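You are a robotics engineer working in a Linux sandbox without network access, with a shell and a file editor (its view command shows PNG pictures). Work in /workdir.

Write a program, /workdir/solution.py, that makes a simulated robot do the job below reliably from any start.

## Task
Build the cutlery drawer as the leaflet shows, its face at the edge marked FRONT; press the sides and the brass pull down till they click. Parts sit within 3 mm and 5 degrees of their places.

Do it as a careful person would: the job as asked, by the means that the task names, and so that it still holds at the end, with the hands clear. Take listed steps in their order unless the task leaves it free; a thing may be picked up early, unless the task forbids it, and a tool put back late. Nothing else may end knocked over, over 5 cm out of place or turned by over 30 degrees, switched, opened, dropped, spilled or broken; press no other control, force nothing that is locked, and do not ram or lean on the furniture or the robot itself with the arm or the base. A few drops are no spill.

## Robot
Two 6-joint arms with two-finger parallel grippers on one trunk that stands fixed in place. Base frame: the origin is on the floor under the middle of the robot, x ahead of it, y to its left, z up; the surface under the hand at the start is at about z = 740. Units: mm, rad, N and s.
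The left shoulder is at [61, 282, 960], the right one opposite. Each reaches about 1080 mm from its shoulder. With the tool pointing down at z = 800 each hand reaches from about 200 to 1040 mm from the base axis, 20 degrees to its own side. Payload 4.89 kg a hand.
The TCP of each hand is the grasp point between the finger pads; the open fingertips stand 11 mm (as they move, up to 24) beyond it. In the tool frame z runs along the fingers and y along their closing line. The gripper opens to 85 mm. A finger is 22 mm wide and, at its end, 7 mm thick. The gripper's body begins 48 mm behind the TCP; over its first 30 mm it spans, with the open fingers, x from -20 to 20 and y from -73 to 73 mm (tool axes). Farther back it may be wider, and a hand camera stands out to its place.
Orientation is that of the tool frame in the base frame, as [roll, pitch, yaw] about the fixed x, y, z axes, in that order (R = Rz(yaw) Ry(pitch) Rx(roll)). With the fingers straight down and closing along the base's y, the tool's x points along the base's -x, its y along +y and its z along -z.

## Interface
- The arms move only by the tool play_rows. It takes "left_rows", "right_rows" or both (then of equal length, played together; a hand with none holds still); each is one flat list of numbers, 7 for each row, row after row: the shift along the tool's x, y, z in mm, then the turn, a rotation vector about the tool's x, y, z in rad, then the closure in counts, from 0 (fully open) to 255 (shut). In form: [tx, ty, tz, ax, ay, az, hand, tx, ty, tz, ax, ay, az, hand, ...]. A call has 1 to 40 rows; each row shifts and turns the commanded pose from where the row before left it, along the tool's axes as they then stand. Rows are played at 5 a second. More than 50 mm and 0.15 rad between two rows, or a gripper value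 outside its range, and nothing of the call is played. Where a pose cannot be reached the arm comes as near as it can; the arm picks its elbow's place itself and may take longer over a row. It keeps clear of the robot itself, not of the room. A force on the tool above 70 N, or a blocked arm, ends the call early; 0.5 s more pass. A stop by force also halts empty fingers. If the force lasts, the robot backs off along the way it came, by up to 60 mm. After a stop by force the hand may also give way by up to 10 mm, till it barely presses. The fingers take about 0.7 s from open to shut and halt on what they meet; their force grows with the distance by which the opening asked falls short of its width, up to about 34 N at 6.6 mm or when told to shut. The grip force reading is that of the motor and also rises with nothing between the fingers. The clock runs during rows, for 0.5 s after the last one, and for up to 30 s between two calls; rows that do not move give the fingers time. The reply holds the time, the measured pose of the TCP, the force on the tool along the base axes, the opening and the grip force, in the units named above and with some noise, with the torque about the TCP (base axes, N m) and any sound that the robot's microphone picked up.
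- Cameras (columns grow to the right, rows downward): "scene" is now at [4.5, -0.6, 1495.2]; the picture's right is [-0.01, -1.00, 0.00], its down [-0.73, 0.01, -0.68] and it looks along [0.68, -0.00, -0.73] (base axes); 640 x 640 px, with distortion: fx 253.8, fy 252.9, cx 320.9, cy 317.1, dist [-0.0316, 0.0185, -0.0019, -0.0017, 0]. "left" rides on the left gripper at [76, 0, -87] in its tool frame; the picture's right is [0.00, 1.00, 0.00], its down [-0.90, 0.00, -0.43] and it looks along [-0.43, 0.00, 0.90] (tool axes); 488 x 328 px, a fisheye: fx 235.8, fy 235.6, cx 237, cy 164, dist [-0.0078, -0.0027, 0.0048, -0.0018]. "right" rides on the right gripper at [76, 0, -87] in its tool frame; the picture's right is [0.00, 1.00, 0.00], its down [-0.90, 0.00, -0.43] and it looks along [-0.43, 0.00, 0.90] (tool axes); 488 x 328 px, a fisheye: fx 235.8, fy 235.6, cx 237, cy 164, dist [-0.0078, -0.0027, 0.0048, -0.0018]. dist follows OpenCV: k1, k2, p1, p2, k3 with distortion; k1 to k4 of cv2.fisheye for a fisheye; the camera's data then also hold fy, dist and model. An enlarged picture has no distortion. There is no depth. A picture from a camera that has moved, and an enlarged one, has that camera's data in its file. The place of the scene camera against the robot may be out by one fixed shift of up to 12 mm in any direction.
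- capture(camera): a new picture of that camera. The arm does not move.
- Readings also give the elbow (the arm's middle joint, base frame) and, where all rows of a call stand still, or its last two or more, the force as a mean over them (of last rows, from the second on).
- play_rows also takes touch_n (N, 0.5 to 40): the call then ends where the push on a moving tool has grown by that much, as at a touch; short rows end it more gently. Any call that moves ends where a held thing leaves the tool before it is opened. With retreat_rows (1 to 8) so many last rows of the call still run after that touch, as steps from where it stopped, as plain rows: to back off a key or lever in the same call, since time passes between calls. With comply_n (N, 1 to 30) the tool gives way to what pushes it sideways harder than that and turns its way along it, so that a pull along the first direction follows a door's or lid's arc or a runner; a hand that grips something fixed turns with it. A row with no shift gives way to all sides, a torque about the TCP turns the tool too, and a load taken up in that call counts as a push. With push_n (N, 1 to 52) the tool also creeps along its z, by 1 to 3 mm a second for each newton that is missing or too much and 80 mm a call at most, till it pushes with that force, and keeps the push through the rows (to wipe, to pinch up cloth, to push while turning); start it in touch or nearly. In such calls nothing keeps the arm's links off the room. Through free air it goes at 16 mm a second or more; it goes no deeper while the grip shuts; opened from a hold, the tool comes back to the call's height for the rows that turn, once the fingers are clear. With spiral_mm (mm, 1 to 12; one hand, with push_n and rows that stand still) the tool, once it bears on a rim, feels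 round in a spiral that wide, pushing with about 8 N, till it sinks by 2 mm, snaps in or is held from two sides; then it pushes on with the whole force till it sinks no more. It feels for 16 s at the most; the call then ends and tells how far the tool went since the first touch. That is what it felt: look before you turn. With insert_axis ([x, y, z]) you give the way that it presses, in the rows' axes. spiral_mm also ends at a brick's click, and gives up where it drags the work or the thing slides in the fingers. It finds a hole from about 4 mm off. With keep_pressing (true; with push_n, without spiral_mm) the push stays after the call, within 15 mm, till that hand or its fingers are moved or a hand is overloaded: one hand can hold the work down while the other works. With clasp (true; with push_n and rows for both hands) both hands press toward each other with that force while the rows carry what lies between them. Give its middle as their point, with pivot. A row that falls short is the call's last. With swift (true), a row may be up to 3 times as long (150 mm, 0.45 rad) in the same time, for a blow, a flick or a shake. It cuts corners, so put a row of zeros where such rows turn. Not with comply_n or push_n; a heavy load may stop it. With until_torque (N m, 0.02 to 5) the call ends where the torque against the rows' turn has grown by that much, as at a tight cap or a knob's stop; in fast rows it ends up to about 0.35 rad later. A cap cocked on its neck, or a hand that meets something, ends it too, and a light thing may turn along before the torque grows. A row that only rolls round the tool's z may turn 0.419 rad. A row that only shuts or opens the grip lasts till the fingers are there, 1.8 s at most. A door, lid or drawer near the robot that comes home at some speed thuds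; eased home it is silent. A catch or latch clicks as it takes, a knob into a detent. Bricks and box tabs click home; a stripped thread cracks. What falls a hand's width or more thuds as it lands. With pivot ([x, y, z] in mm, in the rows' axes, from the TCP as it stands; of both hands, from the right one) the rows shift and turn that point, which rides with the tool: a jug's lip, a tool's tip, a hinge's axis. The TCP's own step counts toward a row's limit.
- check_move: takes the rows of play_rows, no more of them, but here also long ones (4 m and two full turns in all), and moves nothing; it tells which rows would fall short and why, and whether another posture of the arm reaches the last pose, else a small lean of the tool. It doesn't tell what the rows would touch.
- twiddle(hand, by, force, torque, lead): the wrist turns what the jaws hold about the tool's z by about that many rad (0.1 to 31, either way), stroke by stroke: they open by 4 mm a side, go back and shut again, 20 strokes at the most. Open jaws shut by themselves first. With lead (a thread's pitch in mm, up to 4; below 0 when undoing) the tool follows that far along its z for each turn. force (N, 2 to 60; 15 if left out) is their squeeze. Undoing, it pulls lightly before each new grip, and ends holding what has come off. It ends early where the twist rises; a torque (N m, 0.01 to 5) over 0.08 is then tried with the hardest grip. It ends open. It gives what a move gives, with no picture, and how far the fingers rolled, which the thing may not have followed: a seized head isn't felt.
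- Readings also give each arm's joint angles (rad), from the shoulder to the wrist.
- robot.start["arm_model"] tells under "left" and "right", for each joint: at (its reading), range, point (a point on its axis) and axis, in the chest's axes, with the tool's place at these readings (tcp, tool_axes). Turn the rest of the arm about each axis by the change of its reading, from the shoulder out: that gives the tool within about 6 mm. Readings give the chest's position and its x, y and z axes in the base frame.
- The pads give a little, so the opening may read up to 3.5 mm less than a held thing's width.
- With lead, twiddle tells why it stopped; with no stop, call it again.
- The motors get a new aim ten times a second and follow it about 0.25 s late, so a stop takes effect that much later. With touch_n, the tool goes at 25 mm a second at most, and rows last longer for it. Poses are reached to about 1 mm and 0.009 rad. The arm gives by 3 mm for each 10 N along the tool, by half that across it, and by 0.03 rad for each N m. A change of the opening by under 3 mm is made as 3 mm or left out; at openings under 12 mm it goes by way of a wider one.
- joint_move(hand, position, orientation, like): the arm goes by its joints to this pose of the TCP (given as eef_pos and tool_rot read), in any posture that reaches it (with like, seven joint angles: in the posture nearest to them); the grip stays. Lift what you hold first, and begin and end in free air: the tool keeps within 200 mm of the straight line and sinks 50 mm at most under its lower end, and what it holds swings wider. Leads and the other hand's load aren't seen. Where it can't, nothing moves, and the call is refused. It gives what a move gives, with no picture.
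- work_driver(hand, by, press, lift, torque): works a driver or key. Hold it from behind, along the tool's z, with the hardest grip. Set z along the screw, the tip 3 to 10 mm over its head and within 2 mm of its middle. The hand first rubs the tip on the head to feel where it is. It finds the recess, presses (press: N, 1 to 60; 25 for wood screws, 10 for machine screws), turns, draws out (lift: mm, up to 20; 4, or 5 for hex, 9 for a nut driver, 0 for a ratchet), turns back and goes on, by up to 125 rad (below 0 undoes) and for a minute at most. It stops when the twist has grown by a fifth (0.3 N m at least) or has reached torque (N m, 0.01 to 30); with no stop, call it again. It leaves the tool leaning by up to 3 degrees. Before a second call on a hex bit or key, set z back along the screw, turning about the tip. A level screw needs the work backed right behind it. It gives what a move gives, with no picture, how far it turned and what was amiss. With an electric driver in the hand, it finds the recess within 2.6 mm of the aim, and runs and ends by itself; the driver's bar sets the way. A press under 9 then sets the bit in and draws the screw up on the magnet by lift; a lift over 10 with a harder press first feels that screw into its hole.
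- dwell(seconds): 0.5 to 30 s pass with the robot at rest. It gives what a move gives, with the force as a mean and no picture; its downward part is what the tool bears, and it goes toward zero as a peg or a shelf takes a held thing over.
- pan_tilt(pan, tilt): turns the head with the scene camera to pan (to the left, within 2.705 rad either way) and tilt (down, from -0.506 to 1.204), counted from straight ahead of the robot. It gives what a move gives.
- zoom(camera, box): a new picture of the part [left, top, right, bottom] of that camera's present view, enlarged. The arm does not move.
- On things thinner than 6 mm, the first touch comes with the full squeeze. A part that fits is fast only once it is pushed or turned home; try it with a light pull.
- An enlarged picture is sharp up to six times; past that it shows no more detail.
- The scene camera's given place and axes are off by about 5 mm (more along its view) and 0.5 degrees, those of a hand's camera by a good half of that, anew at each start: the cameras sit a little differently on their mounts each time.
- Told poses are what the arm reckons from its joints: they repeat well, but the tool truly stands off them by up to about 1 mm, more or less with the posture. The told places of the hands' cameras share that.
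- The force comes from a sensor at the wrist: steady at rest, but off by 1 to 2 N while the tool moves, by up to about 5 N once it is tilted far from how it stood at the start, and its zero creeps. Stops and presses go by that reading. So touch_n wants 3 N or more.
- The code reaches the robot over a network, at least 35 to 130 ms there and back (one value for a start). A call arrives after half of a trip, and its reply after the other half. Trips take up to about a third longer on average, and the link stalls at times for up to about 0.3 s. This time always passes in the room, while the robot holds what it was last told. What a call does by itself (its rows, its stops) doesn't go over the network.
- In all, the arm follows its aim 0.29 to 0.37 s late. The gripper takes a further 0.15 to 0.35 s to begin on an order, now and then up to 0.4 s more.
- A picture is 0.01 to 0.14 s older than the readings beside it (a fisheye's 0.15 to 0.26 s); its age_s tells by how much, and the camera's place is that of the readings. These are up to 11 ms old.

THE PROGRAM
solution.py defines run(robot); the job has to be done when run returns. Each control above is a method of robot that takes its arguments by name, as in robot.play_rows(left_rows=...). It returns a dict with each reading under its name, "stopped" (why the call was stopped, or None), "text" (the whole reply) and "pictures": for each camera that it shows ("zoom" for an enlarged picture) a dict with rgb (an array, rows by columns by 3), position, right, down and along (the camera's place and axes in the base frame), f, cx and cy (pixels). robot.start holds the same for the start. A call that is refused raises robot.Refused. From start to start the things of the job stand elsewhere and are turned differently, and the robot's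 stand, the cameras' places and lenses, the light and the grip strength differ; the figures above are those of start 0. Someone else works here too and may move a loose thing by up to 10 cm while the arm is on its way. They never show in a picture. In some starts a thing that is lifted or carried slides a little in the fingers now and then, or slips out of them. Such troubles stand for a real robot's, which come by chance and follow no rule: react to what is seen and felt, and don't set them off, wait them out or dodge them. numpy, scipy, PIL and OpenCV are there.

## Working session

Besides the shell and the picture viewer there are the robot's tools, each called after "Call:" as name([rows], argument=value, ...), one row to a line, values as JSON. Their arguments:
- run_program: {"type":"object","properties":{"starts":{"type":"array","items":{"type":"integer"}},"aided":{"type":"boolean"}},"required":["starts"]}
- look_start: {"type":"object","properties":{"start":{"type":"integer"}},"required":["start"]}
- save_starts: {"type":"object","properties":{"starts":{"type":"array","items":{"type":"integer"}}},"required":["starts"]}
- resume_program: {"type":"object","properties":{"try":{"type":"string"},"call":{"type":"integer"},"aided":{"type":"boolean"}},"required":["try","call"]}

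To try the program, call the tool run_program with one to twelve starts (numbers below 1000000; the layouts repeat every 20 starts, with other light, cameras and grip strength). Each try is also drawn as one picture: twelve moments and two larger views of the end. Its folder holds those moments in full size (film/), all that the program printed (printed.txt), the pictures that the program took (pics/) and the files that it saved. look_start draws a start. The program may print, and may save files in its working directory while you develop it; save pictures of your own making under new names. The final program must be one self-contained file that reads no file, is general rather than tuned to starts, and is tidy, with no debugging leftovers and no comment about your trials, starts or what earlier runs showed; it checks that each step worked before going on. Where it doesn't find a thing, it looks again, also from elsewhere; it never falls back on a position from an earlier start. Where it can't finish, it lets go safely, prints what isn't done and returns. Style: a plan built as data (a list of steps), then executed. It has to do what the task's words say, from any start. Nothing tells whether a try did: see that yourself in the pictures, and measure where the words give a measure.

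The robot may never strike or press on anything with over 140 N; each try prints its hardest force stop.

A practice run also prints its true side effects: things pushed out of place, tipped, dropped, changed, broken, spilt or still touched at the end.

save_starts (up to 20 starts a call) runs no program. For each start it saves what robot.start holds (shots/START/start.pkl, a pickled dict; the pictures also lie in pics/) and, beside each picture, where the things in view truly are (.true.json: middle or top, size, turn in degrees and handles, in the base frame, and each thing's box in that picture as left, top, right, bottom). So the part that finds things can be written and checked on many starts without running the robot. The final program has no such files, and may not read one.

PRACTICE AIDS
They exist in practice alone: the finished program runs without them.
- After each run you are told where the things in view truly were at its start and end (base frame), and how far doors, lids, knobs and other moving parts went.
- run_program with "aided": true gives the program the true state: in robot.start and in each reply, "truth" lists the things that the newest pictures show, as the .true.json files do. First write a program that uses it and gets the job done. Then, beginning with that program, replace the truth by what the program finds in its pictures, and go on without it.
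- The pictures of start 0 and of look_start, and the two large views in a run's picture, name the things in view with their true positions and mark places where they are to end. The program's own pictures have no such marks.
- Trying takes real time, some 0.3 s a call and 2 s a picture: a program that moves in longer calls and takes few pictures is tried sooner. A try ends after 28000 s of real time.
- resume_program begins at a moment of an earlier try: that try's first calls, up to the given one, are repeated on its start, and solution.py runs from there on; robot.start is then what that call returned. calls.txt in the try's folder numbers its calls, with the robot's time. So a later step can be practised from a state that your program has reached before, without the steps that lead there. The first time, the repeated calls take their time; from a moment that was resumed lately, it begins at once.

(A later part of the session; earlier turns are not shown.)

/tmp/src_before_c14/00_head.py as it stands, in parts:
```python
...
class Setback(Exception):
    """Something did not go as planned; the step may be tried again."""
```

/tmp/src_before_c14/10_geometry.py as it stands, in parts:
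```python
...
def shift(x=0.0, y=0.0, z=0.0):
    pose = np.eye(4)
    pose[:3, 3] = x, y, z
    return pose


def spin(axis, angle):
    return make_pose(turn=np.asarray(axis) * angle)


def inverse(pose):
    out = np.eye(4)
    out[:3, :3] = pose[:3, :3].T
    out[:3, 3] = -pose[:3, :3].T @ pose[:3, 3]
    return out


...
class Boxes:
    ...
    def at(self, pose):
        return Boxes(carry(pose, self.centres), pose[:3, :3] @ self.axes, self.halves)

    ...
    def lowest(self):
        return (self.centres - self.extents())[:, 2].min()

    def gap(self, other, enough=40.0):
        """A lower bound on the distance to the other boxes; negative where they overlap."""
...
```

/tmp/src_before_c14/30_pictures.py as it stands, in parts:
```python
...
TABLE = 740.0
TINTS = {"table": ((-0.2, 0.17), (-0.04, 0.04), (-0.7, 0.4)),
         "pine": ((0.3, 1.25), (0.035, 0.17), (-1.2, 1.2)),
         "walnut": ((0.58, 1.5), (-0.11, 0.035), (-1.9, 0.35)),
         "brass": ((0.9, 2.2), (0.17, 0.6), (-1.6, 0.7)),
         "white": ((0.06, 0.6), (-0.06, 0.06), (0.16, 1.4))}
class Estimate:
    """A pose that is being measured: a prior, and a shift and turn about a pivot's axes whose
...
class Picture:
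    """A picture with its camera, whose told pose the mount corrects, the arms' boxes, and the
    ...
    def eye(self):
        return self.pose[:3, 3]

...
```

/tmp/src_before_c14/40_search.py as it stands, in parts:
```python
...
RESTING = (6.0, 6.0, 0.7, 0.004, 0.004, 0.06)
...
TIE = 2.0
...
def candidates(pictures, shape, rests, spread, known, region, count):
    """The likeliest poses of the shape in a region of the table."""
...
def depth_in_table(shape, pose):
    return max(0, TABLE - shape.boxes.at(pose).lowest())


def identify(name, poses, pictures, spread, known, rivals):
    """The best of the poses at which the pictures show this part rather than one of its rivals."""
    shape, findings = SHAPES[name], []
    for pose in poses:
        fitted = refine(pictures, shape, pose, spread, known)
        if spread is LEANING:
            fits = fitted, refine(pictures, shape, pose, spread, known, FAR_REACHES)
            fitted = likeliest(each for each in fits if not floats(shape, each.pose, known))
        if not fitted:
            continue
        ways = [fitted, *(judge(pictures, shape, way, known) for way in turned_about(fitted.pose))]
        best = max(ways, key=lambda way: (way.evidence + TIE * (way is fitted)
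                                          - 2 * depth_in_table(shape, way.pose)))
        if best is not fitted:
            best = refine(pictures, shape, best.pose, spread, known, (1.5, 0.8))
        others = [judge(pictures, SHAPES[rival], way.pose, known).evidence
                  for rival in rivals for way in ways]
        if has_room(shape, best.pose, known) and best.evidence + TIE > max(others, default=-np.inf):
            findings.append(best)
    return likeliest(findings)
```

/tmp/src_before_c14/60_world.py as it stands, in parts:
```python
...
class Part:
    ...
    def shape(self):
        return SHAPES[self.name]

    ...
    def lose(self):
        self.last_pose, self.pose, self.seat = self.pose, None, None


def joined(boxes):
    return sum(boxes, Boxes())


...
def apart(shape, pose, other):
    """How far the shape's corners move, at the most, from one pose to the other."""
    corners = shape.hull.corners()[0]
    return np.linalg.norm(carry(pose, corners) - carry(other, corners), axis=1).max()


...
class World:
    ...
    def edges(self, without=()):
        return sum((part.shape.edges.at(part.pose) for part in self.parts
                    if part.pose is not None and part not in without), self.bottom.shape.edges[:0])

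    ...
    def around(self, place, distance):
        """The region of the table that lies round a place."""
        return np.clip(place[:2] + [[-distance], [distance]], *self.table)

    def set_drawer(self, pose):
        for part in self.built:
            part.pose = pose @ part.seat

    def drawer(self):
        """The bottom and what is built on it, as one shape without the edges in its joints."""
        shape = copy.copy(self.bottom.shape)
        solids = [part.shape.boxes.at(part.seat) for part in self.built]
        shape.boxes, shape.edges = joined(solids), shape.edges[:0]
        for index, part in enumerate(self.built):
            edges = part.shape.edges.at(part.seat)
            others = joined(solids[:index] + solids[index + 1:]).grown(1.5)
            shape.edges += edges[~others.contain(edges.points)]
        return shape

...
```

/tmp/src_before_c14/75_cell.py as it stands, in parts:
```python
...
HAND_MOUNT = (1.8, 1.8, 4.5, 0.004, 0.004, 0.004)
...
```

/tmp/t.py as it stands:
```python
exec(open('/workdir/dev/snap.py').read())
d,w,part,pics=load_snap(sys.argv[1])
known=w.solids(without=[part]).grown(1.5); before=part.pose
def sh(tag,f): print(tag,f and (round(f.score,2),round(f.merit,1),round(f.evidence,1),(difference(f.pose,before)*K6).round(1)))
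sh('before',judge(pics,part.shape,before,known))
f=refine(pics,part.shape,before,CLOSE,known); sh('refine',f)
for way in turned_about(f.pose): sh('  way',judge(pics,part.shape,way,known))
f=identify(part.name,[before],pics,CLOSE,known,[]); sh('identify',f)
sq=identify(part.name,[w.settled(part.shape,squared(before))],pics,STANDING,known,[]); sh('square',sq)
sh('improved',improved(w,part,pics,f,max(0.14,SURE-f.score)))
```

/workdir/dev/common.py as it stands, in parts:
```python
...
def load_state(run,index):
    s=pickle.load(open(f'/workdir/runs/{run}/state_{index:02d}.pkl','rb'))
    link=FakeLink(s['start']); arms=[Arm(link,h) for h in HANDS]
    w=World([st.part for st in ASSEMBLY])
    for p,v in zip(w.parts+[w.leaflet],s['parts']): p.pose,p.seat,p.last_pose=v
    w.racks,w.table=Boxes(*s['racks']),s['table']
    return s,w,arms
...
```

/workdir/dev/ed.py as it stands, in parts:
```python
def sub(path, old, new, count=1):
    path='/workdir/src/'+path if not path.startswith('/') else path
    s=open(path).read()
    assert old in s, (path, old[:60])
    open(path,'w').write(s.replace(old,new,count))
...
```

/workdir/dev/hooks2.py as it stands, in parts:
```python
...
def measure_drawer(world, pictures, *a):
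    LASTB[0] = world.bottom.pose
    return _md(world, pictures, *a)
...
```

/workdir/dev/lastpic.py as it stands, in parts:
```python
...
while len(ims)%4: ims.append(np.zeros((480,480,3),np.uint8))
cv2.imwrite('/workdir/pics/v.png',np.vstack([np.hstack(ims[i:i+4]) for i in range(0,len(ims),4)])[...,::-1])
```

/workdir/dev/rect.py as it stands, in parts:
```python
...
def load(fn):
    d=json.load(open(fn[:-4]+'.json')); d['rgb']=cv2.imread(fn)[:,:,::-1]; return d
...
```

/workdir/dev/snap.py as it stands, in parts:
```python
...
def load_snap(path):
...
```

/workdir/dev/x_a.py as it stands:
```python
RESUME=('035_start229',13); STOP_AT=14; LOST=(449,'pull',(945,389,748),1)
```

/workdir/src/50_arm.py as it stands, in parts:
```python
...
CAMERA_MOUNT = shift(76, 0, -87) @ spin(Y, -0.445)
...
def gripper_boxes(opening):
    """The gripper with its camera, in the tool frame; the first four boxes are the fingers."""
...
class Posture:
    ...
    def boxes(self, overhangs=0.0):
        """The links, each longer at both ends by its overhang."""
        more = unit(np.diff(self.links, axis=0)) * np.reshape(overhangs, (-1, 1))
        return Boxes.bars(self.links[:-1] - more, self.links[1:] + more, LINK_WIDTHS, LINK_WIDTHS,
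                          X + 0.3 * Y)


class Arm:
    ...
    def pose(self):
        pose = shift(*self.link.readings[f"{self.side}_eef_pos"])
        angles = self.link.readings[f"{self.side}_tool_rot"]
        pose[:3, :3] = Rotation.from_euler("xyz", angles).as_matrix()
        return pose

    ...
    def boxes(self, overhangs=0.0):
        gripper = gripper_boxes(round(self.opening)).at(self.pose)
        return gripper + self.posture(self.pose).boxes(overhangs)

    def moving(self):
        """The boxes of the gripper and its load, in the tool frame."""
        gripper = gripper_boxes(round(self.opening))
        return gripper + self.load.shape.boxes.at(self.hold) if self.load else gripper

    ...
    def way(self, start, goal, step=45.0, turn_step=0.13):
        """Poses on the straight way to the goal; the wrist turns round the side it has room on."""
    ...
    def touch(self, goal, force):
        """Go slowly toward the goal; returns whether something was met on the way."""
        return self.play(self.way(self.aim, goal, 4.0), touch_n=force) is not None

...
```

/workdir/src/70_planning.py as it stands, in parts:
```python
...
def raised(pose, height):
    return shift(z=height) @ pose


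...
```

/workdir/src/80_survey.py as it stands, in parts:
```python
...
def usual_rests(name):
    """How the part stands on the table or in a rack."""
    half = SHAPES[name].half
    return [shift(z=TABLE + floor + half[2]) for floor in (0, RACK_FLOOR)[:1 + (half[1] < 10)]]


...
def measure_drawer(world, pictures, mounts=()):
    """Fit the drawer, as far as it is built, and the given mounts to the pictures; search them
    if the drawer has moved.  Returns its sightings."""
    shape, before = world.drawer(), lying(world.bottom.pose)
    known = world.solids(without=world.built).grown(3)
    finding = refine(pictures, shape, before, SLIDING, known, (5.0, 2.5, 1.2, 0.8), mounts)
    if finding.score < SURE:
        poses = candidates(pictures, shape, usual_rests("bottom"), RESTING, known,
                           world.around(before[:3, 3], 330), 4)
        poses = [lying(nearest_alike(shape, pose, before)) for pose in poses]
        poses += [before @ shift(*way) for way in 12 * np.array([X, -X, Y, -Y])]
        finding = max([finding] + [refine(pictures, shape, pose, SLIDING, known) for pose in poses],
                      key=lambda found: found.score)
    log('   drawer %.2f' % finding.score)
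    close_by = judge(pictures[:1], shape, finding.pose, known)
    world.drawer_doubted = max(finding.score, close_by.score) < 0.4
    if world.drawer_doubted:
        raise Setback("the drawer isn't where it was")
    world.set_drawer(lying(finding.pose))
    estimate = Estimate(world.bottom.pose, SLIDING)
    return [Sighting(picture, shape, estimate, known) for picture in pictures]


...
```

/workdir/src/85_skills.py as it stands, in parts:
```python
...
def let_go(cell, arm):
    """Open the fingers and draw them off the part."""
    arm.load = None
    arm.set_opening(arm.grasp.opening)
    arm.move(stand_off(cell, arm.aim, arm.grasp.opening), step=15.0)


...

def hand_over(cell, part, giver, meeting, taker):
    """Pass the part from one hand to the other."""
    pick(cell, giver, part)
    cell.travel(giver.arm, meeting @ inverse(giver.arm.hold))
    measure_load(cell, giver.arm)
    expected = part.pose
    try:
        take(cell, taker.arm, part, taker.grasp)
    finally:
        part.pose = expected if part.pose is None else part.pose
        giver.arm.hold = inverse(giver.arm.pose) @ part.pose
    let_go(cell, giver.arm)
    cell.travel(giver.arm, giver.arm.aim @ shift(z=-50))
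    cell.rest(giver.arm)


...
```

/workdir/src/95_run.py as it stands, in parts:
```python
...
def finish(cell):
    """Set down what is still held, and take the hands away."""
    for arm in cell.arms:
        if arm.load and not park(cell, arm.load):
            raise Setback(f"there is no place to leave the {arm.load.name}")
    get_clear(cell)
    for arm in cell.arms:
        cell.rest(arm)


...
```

```bash
cd /workdir && grep -c "no place to leave" runs/0[23]*/log.txt | grep -v ":0"; cat runs/0[23][0-9]_*/log.txt | grep SETBACK | sed 's/left\|right//g; s/the \(inner front\|back\|face\|till\| side\|cross divider\|long divider\|short divider\|pull\)/the PART/' | cut -c1-70 | sort | uniq -c | sort -rn | head -30
```

```text
runs/028_start29/log.txt:1
runs/039_start229/log.txt:3
    100 SETBACK the PART slipped out of the  hand
     99 SETBACK no hand can take the PART to its seat
     56 SETBACK the PART isn't to be seen
     37 SETBACK the PART isn't where it was
     28 SETBACK the drawer isn't where it was
     23 SETBACK the PART stands otherwise than it seemed
     14 SETBACK there was nothing to press on
     13 SETBACK the word FRONT isn't to be seen
     13 SETBACK the  hand got no hold of the PART
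     11 SETBACK the  hand has no clear way
      9 SETBACK the PART doesn't go in
      6 SETBACK the  hand fell short of its goal
      5 SETBACK the PART doesn't go home
      4 SETBACK there is no place to leave the PART
      2 SETBACK the bottom isn't at its site
      2 SETBACK the PART stands higher than it seemed
      2 SETBACK no hand reaches the place to press on
      1 SETBACK the  hand was stopped: stopped in row 9 ( hand): the held thin
```

```bash
cd /workdir && export OMP_NUM_THREADS=1 OPENBLAS_NUM_THREADS=1; cat > /tmp/e3.py <<'E'
exec(open('dev/ed.py').read())
sub('40_search.py','''        best = max(ways, key=lambda way: (way.evidence + TIE * (way is fitted)
                                          - 2 * depth_in_table(shape, way.pose)))
''','''        best = max((way for way in ways if way.score > fitted.score - 0.2), key=lambda way: (
            way.evidence + TIE * (way is fitted) - 2 * depth_in_table(shape, way.pose)))
''')
sub('85_skills.py','''        part.pose = expected if part.pose is None else part.pose
''','''        fingers = gripper_boxes(giver.grasp.opening).at(giver.arm.pose)
        if part.pose is None or fingers.gap(part.boxes()) < 1:
            part.pose = expected
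''')
sub('85_skills.py','''def hand_over(cell''','''def lay_down(cell, arm):
    """Lower the load where it is till it is borne, and leave it to settle."""
    part = arm.load
    arm.touch(raised(arm.aim, TABLE - arm.moving().at(arm.aim).lowest()), 5)
    let_go(cell, arm)
    part.lose()


def hand_over(cell''')
sub('95_run.py','''            raise Setback(f"there is no place to leave the {arm.load.name}")
''','''            lay_down(cell, arm)
''')
E
python3 /tmp/e3.py; python3 /tmp/t.py 039_start229:504;  bash dev/build.sh dev/hooks.py dev/hooks2.py dev/x_a.py
```

```text
before (np.float64(0.47), np.float64(30.2), np.float64(-1.3), array([0., 0., 0., 0., 0., 0.]))
refine (np.float64(0.75), np.float64(87.2), np.float64(5.8), array([  0.3,   1.1,  -0.2, -14.6,  -1.2,   7.8]))
  way (np.float64(0.4), np.float64(22.9), np.float64(4.2), array([   0.3,    1.1,   -0.2, 3127. ,   12.1,    1.9]))
  way (np.float64(0.44), np.float64(34.0), np.float64(15.3), array([   0.3,    1.1,   -0.2,  -12.2, 3140.3,  -22.9]))
  way (np.float64(0.65), np.float64(66.4), np.float64(-14.4), array([    0.3,     1.1,    -0.2,     1.9,   -22.9, -3133.7]))
identify (np.float64(0.75), np.float64(87.2), np.float64(5.8), array([  0.3,   1.1,  -0.2, -14.6,  -1.2,   7.8]))
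square (np.float64(0.43), np.float64(22.1), np.float64(-0.6), array([  -1.3,    0.6,   -0.9,  -69.3, -611.2,   19.4]))
improved (np.float64(0.75), np.float64(87.2), np.float64(5.8), array([  0.3,   1.1,  -0.2, -14.6,  -1.2,   7.8]))
```

Call:
resume_program(try="034_start229", call=449)

```text
start 229: the program ran to its end; ended at 828 s after 40 calls; force stops 0; side effects: none; picture: runs/040_start229/film.png
truly, at the start (base frame, mm): drawer bottom middle [689.0, 104.0, 746.0], turned -94.0 degrees; inner front middle [625.0, -245.0, 784.0], turned -90.0 degrees; drawer back middle [670.0, -245.0, 784.0], turned -90.0 degrees; cross divider middle [692.0, 50.0, 774.0], turned 167.0 degrees; long divider middle [715.0, 360.0, 772.0], turned 0.0 degrees; long divider middle [715.0, 398.0, 772.0], turned 0.0 degrees; long divider middle [715.0, 436.0, 772.0], turned 0.0 degrees; short divider middle [669.0, 474.0, 772.0], turned 0.0 degrees; short divider middle [761.0, 474.0, 772.0], turned 0.0 degrees; drawer face middle [732.0, -245.0, 797.0], turned -90.0 degrees; top till middle [891.0, -258.0, 751.0], turned -109.0 degrees; left drawer side middle [715.0, 319.0, 779.0], turned -90.0 degrees; right drawer side middle [715.0, 275.0, 779.0], turned -90.0 degrees; edge pull middle [1008.0, 349.0, 748.0], turned 148.0 degrees
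truly, at the end (base frame, mm): drawer bottom middle [666.0, 69.0, 746.0], turned -89.0 degrees; inner front middle [543.0, 67.0, 786.0], turned -89.0 degrees; drawer back middle [789.0, 71.0, 786.0], turned -89.0 degrees; cross divider middle [724.0, 70.0, 774.0], turned -89.0 degrees; long divider middle [633.0, 126.0, 774.0], turned 1.0 degrees; long divider middle [634.0, 68.0, 774.0], turned 1.0 degrees; long divider middle [634.0, 10.0, 774.0], turned 1.0 degrees; short divider middle [757.0, 109.0, 774.0], turned 1.0 degrees; short divider middle [756.0, 32.0, 774.0], turned 1.0 degrees; drawer face middle [532.0, 67.0, 790.0], turned -89.0 degrees; top till middle [891.0, -258.0, 751.0], turned -109.0 degrees; left drawer side middle [665.0, 192.0, 782.0], turned -89.0 degrees; right drawer side middle [668.0, -54.0, 782.0], turned -89.0 degrees; edge pull middle [972.0, 372.0, 765.0], turned -25.0 degrees; leaflet middle [978.0, 89.0, 873.0], turned -93.0 degrees
```

```bash
cd /workdir; sed 's/np.float64//g' runs/040_start229/log.txt | cut -c1-220; python3 - <<'E'
import cv2,numpy as np,glob
fs=sorted(glob.glob('/workdir/runs/040_start229/pics/*.png'))[:6]
ims=[]
for f in fs:
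    im=cv2.imread(f); s=488/max(im.shape[:2]); im=cv2.resize(im,None,fx=s,fy=s); c=np.zeros((488,488,3),np.uint8); c[:im.shape[0],:im.shape[1]]=im; cv2.putText(c,f[-14:],(4,16),0,0.55,(0,255,255),2); ims.append(c)
cv2.imwrite('/workdir/pics/v.png',np.vstack([np.hstack(ims[i:i+3]) for i in range(0,len(ims),3)]))
E
```

```text
[762s #449 cpu0] get_clear
STEP 13 #449 pull
[762s #449 cpu0] build_in pull
   drawer 0.21
SETBACK the drawer isn't where it was
[764s #451 cpu1] get_clear
[764s #451 cpu1] build_in pull
   drawer 0.26
SETBACK the drawer isn't where it was
[766s #453 cpu1] get_clear
[766s #453 cpu1] get_clear
[771s #455 cpu1] build_in pull
   drawer 0.22
SETBACK the drawer isn't where it was
[776s #458 cpu2] get_clear
[776s #458 cpu2] build_in pull
   drawer 0.30
SETBACK the drawer isn't where it was
[778s #460 cpu2] get_clear
[778s #460 cpu2] get_clear
[783s #462 cpu2] build_in pull
   drawer 0.13
SETBACK the drawer isn't where it was
[789s #466 cpu2] get_clear
[789s #466 cpu2] build_in pull
   drawer 0.14
SETBACK the drawer isn't where it was
[790s #468 cpu3] get_clear
[790s #468 cpu3] get_clear
[796s #470 cpu3] build_in pull
   drawer 0.18
SETBACK the drawer isn't where it was
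[801s #473 cpu3] get_clear
[801s #473 cpu3] build_in pull
   drawer 0.13
SETBACK the drawer isn't where it was
[802s #475 cpu4] get_clear
[802s #475 cpu4] get_clear
[808s #477 cpu4] build_in pull
   drawer 0.13
SETBACK the drawer isn't where it was
[814s #480 cpu4] get_clear
[814s #480 cpu4] build_in pull
   drawer 0.34
SETBACK the drawer isn't where it was
[816s #482 cpu5] get_clear
[816s #482 cpu5] get_clear
[821s #484 cpu5] build_in pull
   drawer 0.16
SETBACK the drawer isn't where it was
[826s #487 cpu5] get_clear
[826s #487 cpu5] build_in pull
   drawer 0.14
SETBACK the drawer isn't where it was
end 828 489 cpu 5.360282705
```

View /workdir/pics/v.png

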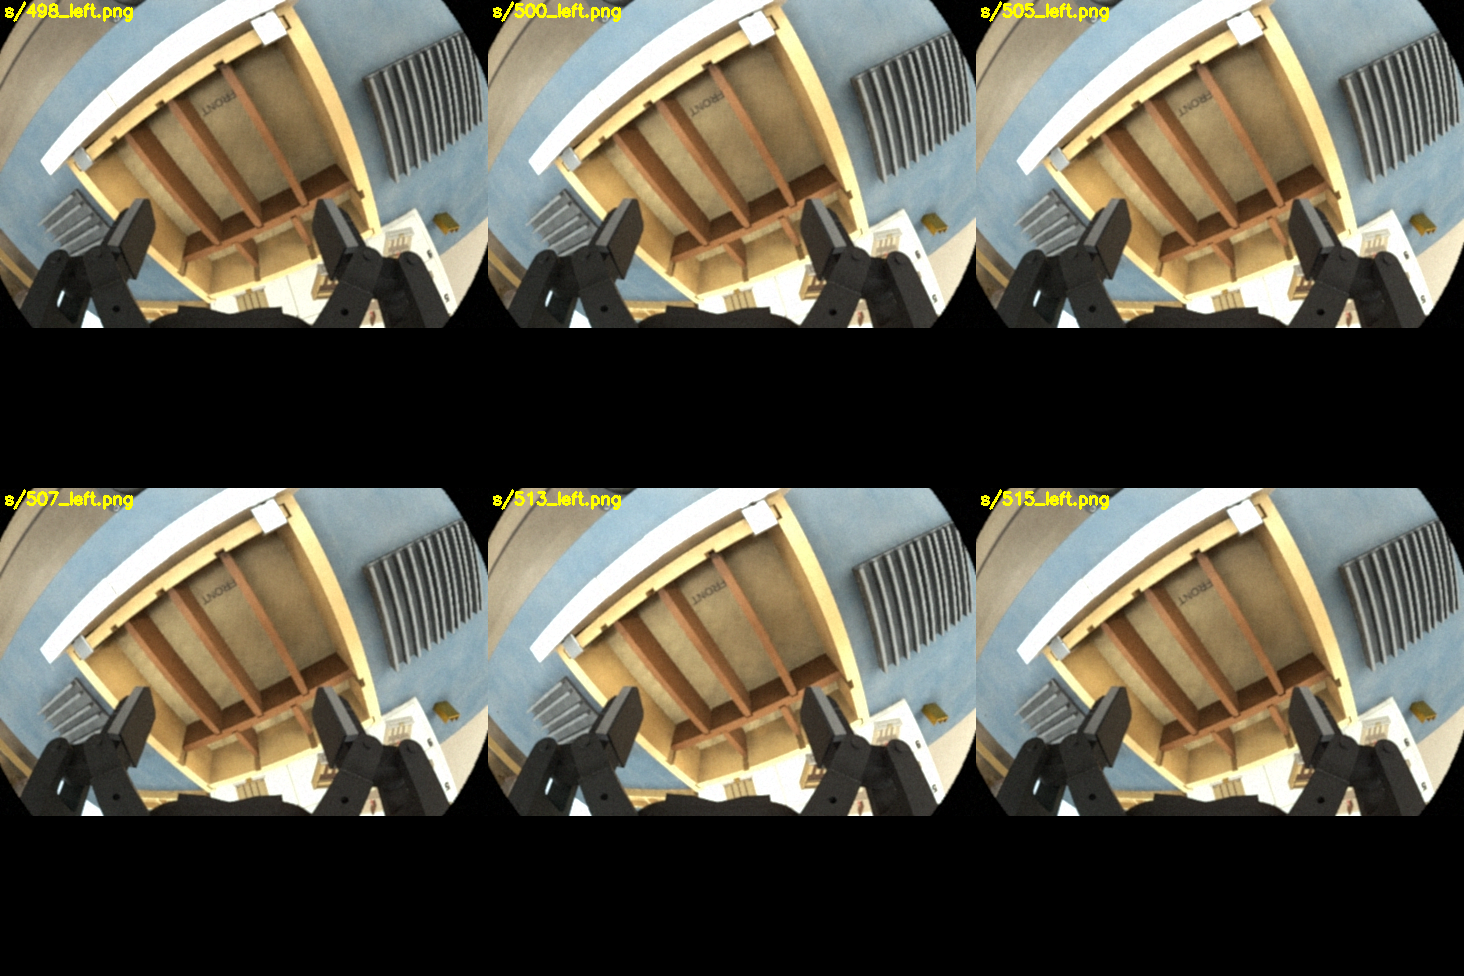

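```bash
cd /workdir && export OMP_NUM_THREADS=1 OPENBLAS_NUM_THREADS=1; grep -c "drawer isn't where" runs/0[23]*/log.txt | grep -v ":0"; cat > dev/t_drawer.py <<'E'
# how well is a shoved drawer found again?
exec(open('/workdir/dev/snap.py').read())
import json,os
def cases():
    for run in ('031_start200','031_start203','031_start207','032_start211','032_start215','032_start218'):
        fs=sorted(glob.glob(f'/workdir/runs/{run}/snap_*_measure.pkl'))
        for f in fs[1::9]+fs[-1:]:
            d,w,part,pics=load_snap(f)
            if part.seat is None: yield f[14:],w,[pics[0],pics[-1]]
    s,w,arms=load_state('035_start229',13)
    w.set_drawer(shift(666,69,746)@spin(Z,np.radians(-89)))
    for n in (498,505):
        j=json.load(open(f'/workdir/runs/040_start229/pics/{n}_left.json')); j['rgb']=cv2.imread(f'/workdir/runs/040_start229/pics/{n}_left.png')[...,::-1]
        T=np.eye(4); T[:3]=np.column_stack([j[k] for k in ('right','down','along','position')])
        tool=T@spin(Z,-np.pi/2)@inverse(CAMERA_MOUNT)
        yield f'040:{n}',w,[Picture(j,Estimate(s['mounts']['left'],HAND_MOUNT),gripper_boxes(85).at(tool))]
rng=np.random.default_rng(1); tot=np.zeros(3); t=time.time()
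for name,w,pics in cases():
    true=w.bottom.pose.copy(); res=[]
    for size in ((12,0.12),(30,0.25),(90,0.4)):
        a=rng.uniform(0,6.28); P=shift(size[0]*np.cos(a),size[0]*np.sin(a))@true@spin(Z,size[1]*rng.choice((-1,1)))
        w.set_drawer(P)
        try: measure_drawer(w,pics); ok=apart(w.bottom.shape,w.bottom.pose,true)<6; res.append('ok' if ok else 'WRONG')
        except Setback: res.append('lost')
    w.set_drawer(true); tot+=[r=='ok' for r in res]
    print(name,len(w.built),res,flush=True)
print(tot,time.time()-t)
E
python3 dev/t_drawer.py
```

```text
runs/021_start100/log.txt:12
runs/021_start113/log.txt:12
runs/022_start131/log.txt:1
runs/039_start229/log.txt:3
031_start200/snap_076_measure.pkl 1 ['ok', 'ok', 'ok']
031_start200/snap_173_measure.pkl 4 ['ok', 'ok', 'ok']
031_start200/snap_262_measure.pkl 7 ['ok', 'ok', 'ok']
031_start200/snap_370_measure.pkl 10 ['ok', 'ok', 'lost']
031_start200/snap_498_measure.pkl 13 ['lost', 'lost', 'lost']
031_start200/snap_512_measure.pkl 13 ['lost', 'lost', 'lost']
031_start203/snap_100_measure.pkl 1 ['ok', 'ok', 'ok']
031_start203/snap_194_measure.pkl 3 ['ok', 'ok', 'ok']
031_start203/snap_289_measure.pkl 6 ['ok', 'ok', 'ok']
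031_start203/snap_405_measure.pkl 9 ['ok', 'ok', 'ok']
031_start203/snap_514_measure.pkl 12 ['lost', 'lost', 'lost']
031_start203/snap_567_measure.pkl 13 ['lost', 'lost', 'lost']
031_start207/snap_088_measure.pkl 1 ['ok', 'ok', 'ok']
031_start207/snap_191_measure.pkl 4 ['ok', 'ok', 'ok']
031_start207/snap_253_measure.pkl 5 ['ok', 'ok', 'ok']
031_start207/snap_352_measure.pkl 8 ['ok', 'ok', 'ok']
031_start207/snap_461_measure.pkl 11 ['ok', 'ok', 'ok']
031_start207/snap_549_measure.pkl 13 ['lost', 'lost', 'lost']
032_start211/snap_075_measure.pkl 1 ['ok', 'ok', 'ok']
032_start211/snap_170_measure.pkl 4 ['ok', 'ok', 'ok']
032_start211/snap_260_measure.pkl 7 ['ok', 'ok', 'ok']
032_start211/snap_366_measure.pkl 10 ['ok', 'ok', 'ok']
032_start211/snap_497_measure.pkl 13 ['lost', 'lost', 'lost']
032_start211/snap_511_measure.pkl 13 ['lost', 'lost', 'lost']
032_start215/snap_070_measure.pkl 1 ['ok', 'ok', 'ok']
032_start215/snap_165_measure.pkl 4 ['ok', 'ok', 'ok']
032_start215/snap_261_measure.pkl 7 ['ok', 'ok', 'ok']
032_start215/snap_372_measure.pkl 10 ['WRONG', 'WRONG', 'WRONG']
032_start215/snap_484_measure.pkl 13 ['lost', 'lost', 'lost']
032_start215/snap_494_measure.pkl 13 ['lost', 'lost', 'lost']
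032_start218/snap_061_measure.pkl 1 ['ok', 'ok', 'ok']
032_start218/snap_158_measure.pkl 4 ['ok', 'ok', 'ok']
032_start218/snap_255_measure.pkl 7 ['ok', 'ok', 'ok']
032_start218/snap_352_measure.pkl 10 ['ok', 'ok', 'ok']
032_start218/snap_464_measure.pkl 13 ['ok', 'ok', 'ok']
032_start218/snap_477_measure.pkl 13 ['WRONG', 'WRONG', 'WRONG']
040:498 12 ['lost', 'lost', 'lost']
040:505 12 ['lost', 'lost', 'lost']
[25. 25. 24.] 49.380385637283325
```

```bash
cd /workdir && export OMP_NUM_THREADS=1 OPENBLAS_NUM_THREADS=1; cat > /tmp/e4.py <<'E'
exec(open('dev/ed.py').read())
sub('60_world.py','''    def drawer(self):
        """The bottom and what is built on it, as one shape without the edges in its joints."""
        shape = copy.copy(self.bottom.shape)
        solids = [part.shape.boxes.at(part.seat) for part in self.built]
        shape.boxes, shape.edges = joined(solids), shape.edges[:0]
        for index, part in enumerate(self.built):
''','''    def drawer(self, colours=TINTS):
        """The built parts of these colours, as one shape without the edges in its joints."""
        shape = copy.copy(self.bottom.shape)
        parts = [part for part in self.built if part.shape.colour in colours]
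        solids = [part.shape.boxes.at(part.seat) for part in parts]
        shape.boxes, shape.edges = joined(solids), shape.edges[:0]
        for index, part in enumerate(parts):
''')
sub('80_survey.py','''        poses = candidates(pictures, shape, usual_rests("bottom"), RESTING, known,
                           world.around(before[:3, 3], 330), 4)
''','''        poses = candidates(pictures, world.drawer([shape.colour]), usual_rests("bottom"), RESTING,
                           known, world.around(before[:3, 3], 330), 4)
''')
E
python3 /tmp/e4.py; sed -i "s/res.append('ok' if ok else 'WRONG')/res.append('ok' if ok else 'WRONG %.0f'%apart(w.bottom.shape,w.bottom.pose,true))/" dev/t_drawer.py; python3 dev/t_drawer.py | grep -v "'ok', 'ok', 'ok'"
```

```text
031_start200/snap_498_measure.pkl 13 ['lost', 'lost', 'lost']
032_start215/snap_484_measure.pkl 13 ['lost', 'lost', 'lost']
[36. 36. 36.] 58.176883935928345
```

```bash
cd /workdir && ls && ls runs | tail -20 && cat dev/x_a.py && wc -l src/* && cat dev/build.sh dev/final.sh
```

```text
__pycache__
data
dev
log.txt
pics
runs
shots
solution.py
src
start0
034_start221
034_start222
034_start223
034_start224
034_start225
034_start226
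034_start227
034_start228
034_start229
035_start229
036_start229
037_start229
038_start201
038_start209
038_start217
038_start221
038_start226
038_start229
039_start229
040_start229
RESUME=('035_start229',13); STOP_AT=14; LOST=(449,'pull',(945,389,748),1)
    22 src/00_head.py
   169 src/10_geometry.py
   139 src/20_shapes.py
   275 src/30_pictures.py
   243 src/40_search.py
   231 src/50_arm.py
   161 src/60_world.py
   445 src/70_planning.py
   114 src/75_cell.py
   433 src/80_survey.py
   321 src/85_skills.py
    33 src/90_plan.py
   190 src/95_run.py
  2776 total
#!/bin/bash
# usage: build.sh [extra files appended]
cd /workdir; cat src/[0-9]*.py "$@" > solution.py; python3 -m py_compile solution.py
#!/bin/bash
cd /workdir; cat src/[0-9]*.py | grep -v '^ *log(' | sed -e :a -e '/^\n*$/{$d;N;ba' -e '}' > solution.py; python3 -m py_compile solution.py
```

```bash
cd /workdir && cat src/85_skills.py
```

```text
# ---------------------------------------------------------------------------------------------
# What the hands do
# ---------------------------------------------------------------------------------------------

def slid(sinks, tilts):
    """The fit of a load that may have sunk and turned between the pads."""
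    return Refit((1.5, 0.7, 4.0, 0.0005, 0.05, 0.0005),
                 [[shift(z=-sink) @ spin(Y, tilt) for sink in sinks for tilt in tilts],
                  [shift(along) for along in (0, -2.5, 2.5)]])


STILL_HELD = Refit((0.4, 0.05, 0.6, 0.0005, 0.002, 0.0005), [[shift()]], DOUBTFUL)
SLID = slid((0, 6), (0, -0.07, 0.07, -0.18, 0.18))
SLID_FAR = slid((-6, 0, 6, 12, 18), (0, -0.1, 0.1, -0.26, 0.26))
SEATED = Refit((1.5, 1.5, 4.0, 0.03, 0.03, 0.01),
               [[shift(z=rise) for rise in (0, 5, 11)] + [shift(y=off) for off in (-9, -4, 4, 9)]])
NUDGES = ((0, 0), (0, 0), (0, -1.5), (0, 1.5), (2, 0), (-2, 0), (0, -2.8), (0, 2.8))
SHAKES = ((0, 0, -1), (1.2, 0, -1.5), (0, 1.2, -1.5), (-1.2, 0, -2), (0, -1.2, -2), (0, 0, -3),
          (0, 0, -4.5))
SHOWING_ROOM = ((0, 0), (40, 0), (0, 40), (40, 80), (100, 80), (170, 80))
LOOK_DISTANCE = 110.0
GIVE = 0.26
FIRM, GENTLE = 50.0, 12.0


def stand_off(cell, tool, opening):
    """The tool's pose, backed off till the fingers, open or shut, are clear of everything."""
    obstacles, fingers = cell.world.obstacles(), gripper_boxes(opening) + gripper_boxes(0)
    poses = [tool @ shift(z=-back) for back in np.arange(15.0, 120.0, 3.0)]
    return next((pose for pose in poses if fingers.at(pose).gap(obstacles) > 6), poses[-1])


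def close_on(arm, part, grasp):
    """Slide the open fingers over the part and shut them on it."""
    start = arm.aim
    met = arm.touch(part.pose @ grasp.tool, 8)
    if not met:
        arm.set_opening(0)
    if met or abs(arm.opening - grasp.width) > 3.5:
        arm.set_opening(grasp.opening)
        arm.move(start, step=15.0)
        raise Setback(f"the {arm.side} hand got no hold of the {part.name}")
    error = difference(arm.pose, part.pose @ grasp.tool) * (1, 0, 1, 0, 1, 0)
    arm.load, arm.grasp = part, grasp
    arm.hold = inverse(grasp.tool @ make_pose(error[:3], error[3:]))


def take(cell, arm, part, grasp):
    """Look at the part from some way off and from close by, then take hold of it."""
    arm.set_opening(grasp.opening)
    cell.travel(arm, within_reach(arm, part.pose @ grasp.tool @ shift(z=-LOOK_DISTANCE)))
    pictures, least = cell.close_ups(arm, part), 0.3 if holder(cell.arms, part) else 0.42
    confirm(cell.world, part, pictures, least)
    cell.travel(arm, stand_off(cell, part.pose @ grasp.tool, grasp.opening))
    confirm(cell.world, part, cell.close_ups(arm, part), least, earlier=pictures)
    arm.move(stand_off(cell, part.pose @ grasp.tool, grasp.opening))
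    close_on(arm, part, grasp)


def let_go(cell, arm):
    """Open the fingers and draw them off the part."""
    arm.load = None
    arm.set_opening(arm.grasp.opening)
    arm.move(stand_off(cell, arm.aim, arm.grasp.opening), step=15.0)


def lift(cell, arm):
    """Raise the load straight up till it is free."""
    part, start = arm.load, arm.aim
    height = free_height(part.boxes(), cell.world.obstacles(without=[part]), 6.0) + 10
    if arm.touch(raised(start, height), 15):
        arm.touch(start, 15)
        let_go(cell, arm)
        raise Setback(f"the {part.name} is stuck")


def pick(cell, transfer, part):
    """Pick the part up, unless the arm holds it already."""
    if transfer.arm.load is not part:
        cell.engage(transfer.arm)
        take(cell, transfer.arm, part, transfer.grasp)
        lift(cell, transfer.arm)


def show_load(cell, arm):
    """If the scene camera sees a thin load edge on, turn it; returns whether it was turned."""
    place, obstacles = arm.load.pose[:3, 3], cell.world.obstacles(without=[arm.load])
    sight = unit(cell.overview.eye - place)
    if arm.grasp.width > 20 or abs(arm.aim[:3, 1] @ sight) > 0.4:
        return False
    for (inward, rise), turn in itertools.product(SHOWING_ROOM, (0.5, -0.5, 0.8, -0.8, 1.2, -1.2)):
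        nearer = place + inward * toward_base(arm, place) + rise * Z
        pose = shift(*nearer) @ spin(Z, turn) @ shift(*-place) @ arm.aim
        posture = arm.posture(pose)
        if (abs(pose[:3, 1] @ sight) > 0.5 and clearance(arm.moving().at(pose), obstacles) > 12
                and posture.easy and abs(posture.turn - arm.posture(arm.aim).turn) < 2):
            cell.travel(arm, pose)
            return True
    return False


def measure_load(cell, arm, with_drawer=False, edge_on=False):
    """Measure how the load sits between the pads, along which it may have slid."""
    world, part, tool = cell.world, arm.load, arm.pose
    pictures = cell.close_ups(arm, part, [part, *world.built] if with_drawer else [part])
    drawer = measure_drawer(world, pictures, [pictures[-1].mount]) if with_drawer else []
    pivot = tool @ shift(z=6) @ spin(Y, np.arctan2(tool[2, 0], tool[2, 2]))
    refits = [STILL_HELD, SLID, SLID_FAR] if edge_on else [SLID, SLID_FAR]
    measure_part(world, part, pictures, pivot, refits, drawer)
    arm.hold = inverse(tool) @ part.pose


def set_down(cell, arm, goal):
    """Carry the load to a place on the table and leave it there."""
    part = arm.load
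    cell.travel(arm, raised(goal, TRAVEL_MARGIN + 5) @ inverse(arm.hold))
    show_load(cell, arm)
    measure_load(cell, arm)
    cell.travel(arm, raised(goal, 8) @ inverse(arm.hold))
    arm.touch(raised(goal, -6) @ inverse(arm.hold), 4)
    part.pose = goal
    let_go(cell, arm)


def lay_down(cell, arm):
    """Lower the load where it is till it is borne, and leave it to settle."""
    part = arm.load
    arm.touch(raised(arm.aim, TABLE - arm.moving().at(arm.aim).lowest()), 5)
    let_go(cell, arm)
    part.lose()


def hand_over(cell, part, giver, meeting, taker):
    """Pass the part from one hand to the other."""
    pick(cell, giver, part)
    cell.travel(giver.arm, meeting @ inverse(giver.arm.hold))
    measure_load(cell, giver.arm)
    expected = part.pose
    try:
        take(cell, taker.arm, part, taker.grasp)
    finally:
        fingers = gripper_boxes(giver.grasp.opening).at(giver.arm.pose)
        if part.pose is None or fingers.gap(part.boxes()) < 1:
            part.pose = expected
        giver.arm.hold = inverse(giver.arm.pose) @ part.pose
    let_go(cell, giver.arm)
    cell.travel(giver.arm, giver.arm.aim @ shift(z=-50))
    cell.rest(giver.arm)


def line_up(cell, arm, tool_at, height):
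    """Bring the load to this height over its seat, and correct its place by sight."""
    world, part = cell.world, arm.load
    cell.travel(arm, tool_at(height + 20))
    edge_on = show_load(cell, arm)
    measure_load(cell, arm, with_drawer=True)
    if edge_on:
        cell.travel(arm, tool_at(height + 20))
    for _ in range(4):
        arm.move(tool_at(height))
        expected = inverse(world.bottom.pose) @ part.pose
        measure_load(cell, arm, with_drawer=True, edge_on=edge_on)
        if apart(part.shape, inverse(world.bottom.pose) @ part.pose, expected) < 1.5:
            break
    arm.move(tool_at(height))


def ease_down(arm, tool_at, way, free):
    """Lower the load through heights and offsets, and at the last one give way to what pushes it
    aside.  Returns how much harder it is borne than when it hung free."""
    for _ in range(4):
        poses = [tool_at(*place) for place in way for _ in range(2)]
        if arm.play(poses + poses[-1:] * 4, touch_n=20):
            return np.inf
        push, way = arm.force - free, way[-1:]
        log('   rim', way[0][0], 'force', push, arm.link.readings[arm.side + "_moment"])
        if np.hypot(*push[:2]) < 1.1:
            break
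        arm.hold = inverse(arm.aim) @ shift(*-unit(push * (1, 1, 0))) @ arm.aim @ arm.hold
    return push[2]


def pass_rim(arm, tool_at, rim):
    """Ease the load past a rim, shaking it a little, and in a deep groove also past its taper;
    returns whether it goes freely."""
    arm.play([arm.aim] * 6)
    free, shakes = arm.force, [(rim + z, x, y) for x, y, z in SHAKES]
    return (not arm.touch(tool_at(rim + 1.5), 8) and ease_down(arm, tool_at, shakes, free) < 1.4
            and (rim < 40 or ease_down(arm, tool_at, [(rim - 7,), (rim - 10,)], free) < 6))


def insert(cell, arm, step, seat):
    """Hold the load over its seat, line it up by sight and lower it in.  If it catches on a rim,
    try again, later also a little aside."""
    world, part, top = cell.world, arm.load, step.rims[0]

    def tool_at(height, x=0.0, y=0.0):
        over = shift(x, y - step.lead * np.clip(height / top, 0, 1), height)
        return world.bottom.pose @ over @ seat @ shift(*nudge) @ inverse(arm.hold)

    cell.engage(arm)
    for nudge in NUDGES:
        line_up(cell, arm, tool_at, top + 5)
        seen = arm.hold
        if all(pass_rim(arm, tool_at, rim) for rim in step.rims):
            if step.rub:
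                arm.touch(tool_at(1), 5)
                arm.play([tool_at(1, step.rub * x) for x in (0, 0.5, 1, 1, 0, -1, -1, -1, 0, 0)])
            arm.touch(tool_at(-3), 20 if part.shape.catches else 10)
        short = (inverse(world.bottom.pose) @ part.pose)[2, 3] - seat[2, 3]
        log('   short %.1f' % short, nudge)
        if cell.clicked or short < min(step.rims[-1] / 2, 12):
            return let_go(cell, arm)
        arm.hold = seen
        arm.move(raised(arm.aim, top + 20 - short), step=14.0)
    world.drawer_doubted = True
    raise Setback(f"the {part.name} doesn't go in")


def fingertip_on(cell, places, dragged=()):
    """Set shut fingertips on the first of the places; returns their arm and its force reading
    from before the touch."""
    plan = plan_fingertip(cell.arms, places, cell.world.obstacles(without=dragged),
                          joined(part.boxes() for part in dragged))
    if plan is None:
        raise Setback("no hand reaches the place to press on")
    arm, pose = plan
    cell.engage(arm)
    arm.set_opening(0)
    if arm.opening > 3.5:
        arm.set_opening(arm.opening + 18)
        raise Setback(f"something is still between the fingers of the {arm.side} hand")
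    cell.travel(arm, raised(pose, 15))
    free = arm.force
    if not arm.touch(raised(pose, -12), 5):
        arm.move(raised(pose, 15))
        raise Setback("there was nothing to press on")
    return arm, free


def press(cell, part, place, force):
    """Press on a place on the part's top, harder and harder up to the force or till it clicks.
    The push is aimed into the bottom, so as not to lever the drawer.  Returns the tool's pose."""
    bottom, point = cell.world.bottom.pose, carry(part.pose, (*place, part.shape.half[2]))
    foot = carry(bottom, np.clip(carry(inverse(bottom), point), -123, 123) * (1, 1, 0))
    arm, free = fingertip_on(cell, [point])
    start, latched = arm.aim, cell.link.latched
    excess = gripper_boxes(0).at(start).gap(part.boxes())
    log('   excess at touch %.1f' % excess)
    if excess > 3.2:
        part.pose = raised(part.pose, excess)
        raise Setback(f"the {part.name} stands higher than it seemed")
    for _ in range(12):
        push = arm.force - free
        wanted = min(push[2] + 20, force + 7) * unit(point - foot)
        log('   pressing', arm.pose[:3, 3] - start[:3, 3], arm.aim[:3, 3] - start[:3, 3], push, 'wanted', wanted)
        if (push[2] > force or cell.link.latched != latched
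                or arm.play([shift(*(GIVE * (push - wanted))) @ arm.aim] * 3)):
            break
    pressed = arm.pose
    log('   pressed', arm.pose[:3, 3] - start[:3, 3], arm.force - free, 'excess %.1f' % gripper_boxes(0).at(pressed).gap(part.boxes()))
    arm.move(start, raised(start, 15), step=15.0)
    return pressed


def click_home(cell, parts):
    """Press on the first of the parts, and on all of them if a catch has popped open, till all
    catches hold; returns whether they do."""
    parts = [part for part in parts if part.shape.catches]
    suspects = parts if cell.link.popped else parts[:1]
    for part, place in ((part, place) for part in suspects for place in part.shape.catches):
        if cell.link.latched < len(parts):
            press(cell, part, place, FIRM)
    return cell.link.latched >= len(parts)


def drag(cell, part, place, way, force):
    """Draw a part over the table with the fingertips, from a place on its top or behind it."""
    arm, _ = fingertip_on(cell, np.linspace(place, place + way, 6), [part])
    if place[2] > TABLE:
        poses = arm.way(arm.aim, shift(*way) @ arm.aim, max(5.0, np.linalg.norm(way) / 36))
        arm.play([arm.aim] * 3 + poses, push_n=force, touch_n=force + 18)
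    else:
        arm.move(raised(arm.aim, 3))
        arm.touch(shift(*way) @ arm.aim, force + 10)
    part.pose = shift(*way) @ part.pose
    arm.move(raised(arm.aim, 30), step=15.0)


def inspect(cell, part, seat):
    """Look at a part in its seat; returns its shift and turn from there."""
    world, place = cell.world, part.pose[:3, 3]
    arm = min(cell.arms, key=lambda arm: np.linalg.norm(arm.aim[:3, 3] - place))
    if np.linalg.norm(arm.aim[:3, 3] - place) < 150:
        cell.travel(arm, within_reach(arm, arm.aim @ shift(z=-60)))
    else:
        cell.view(arm, place, 220)
    pictures = cell.close_ups(arm, part, [part, *world.built])
    drawer = measure_drawer(world, pictures, [pictures[-1].mount])
    part.pose = world.bottom.pose @ seat
    score = measure_part(world, part, pictures, part.pose, [SEATED], drawer)
    if score < 0.35 and not cell.clicked:
        part.lose()
        raise Setback(f"the {part.name} isn't in its seat")
    log('   off', (difference(part.pose, world.bottom.pose @ seat) * K6).round(1))
    return difference(part.pose, world.bottom.pose @ seat)


def get_clear(cell):
    """Raise the hands that are low."""
    world = cell.world
    for arm in cell.arms:
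        arm.aim = arm.pose
        boxes = arm.moving().at(arm.aim)
        if boxes.lowest() < TABLE + 110:
            height = free_height(boxes, world.obstacles(without=[arm.load]), 8.0)
            arm.touch(raised(arm.aim, height + (0 if arm.load else 15)), 15)
        if not arm.load and arm.aim[2, 3] < TABLE + 140:
            cell.travel(arm, within_reach(arm, raised(arm.aim, TABLE + 150 - arm.aim[2, 3])))
```

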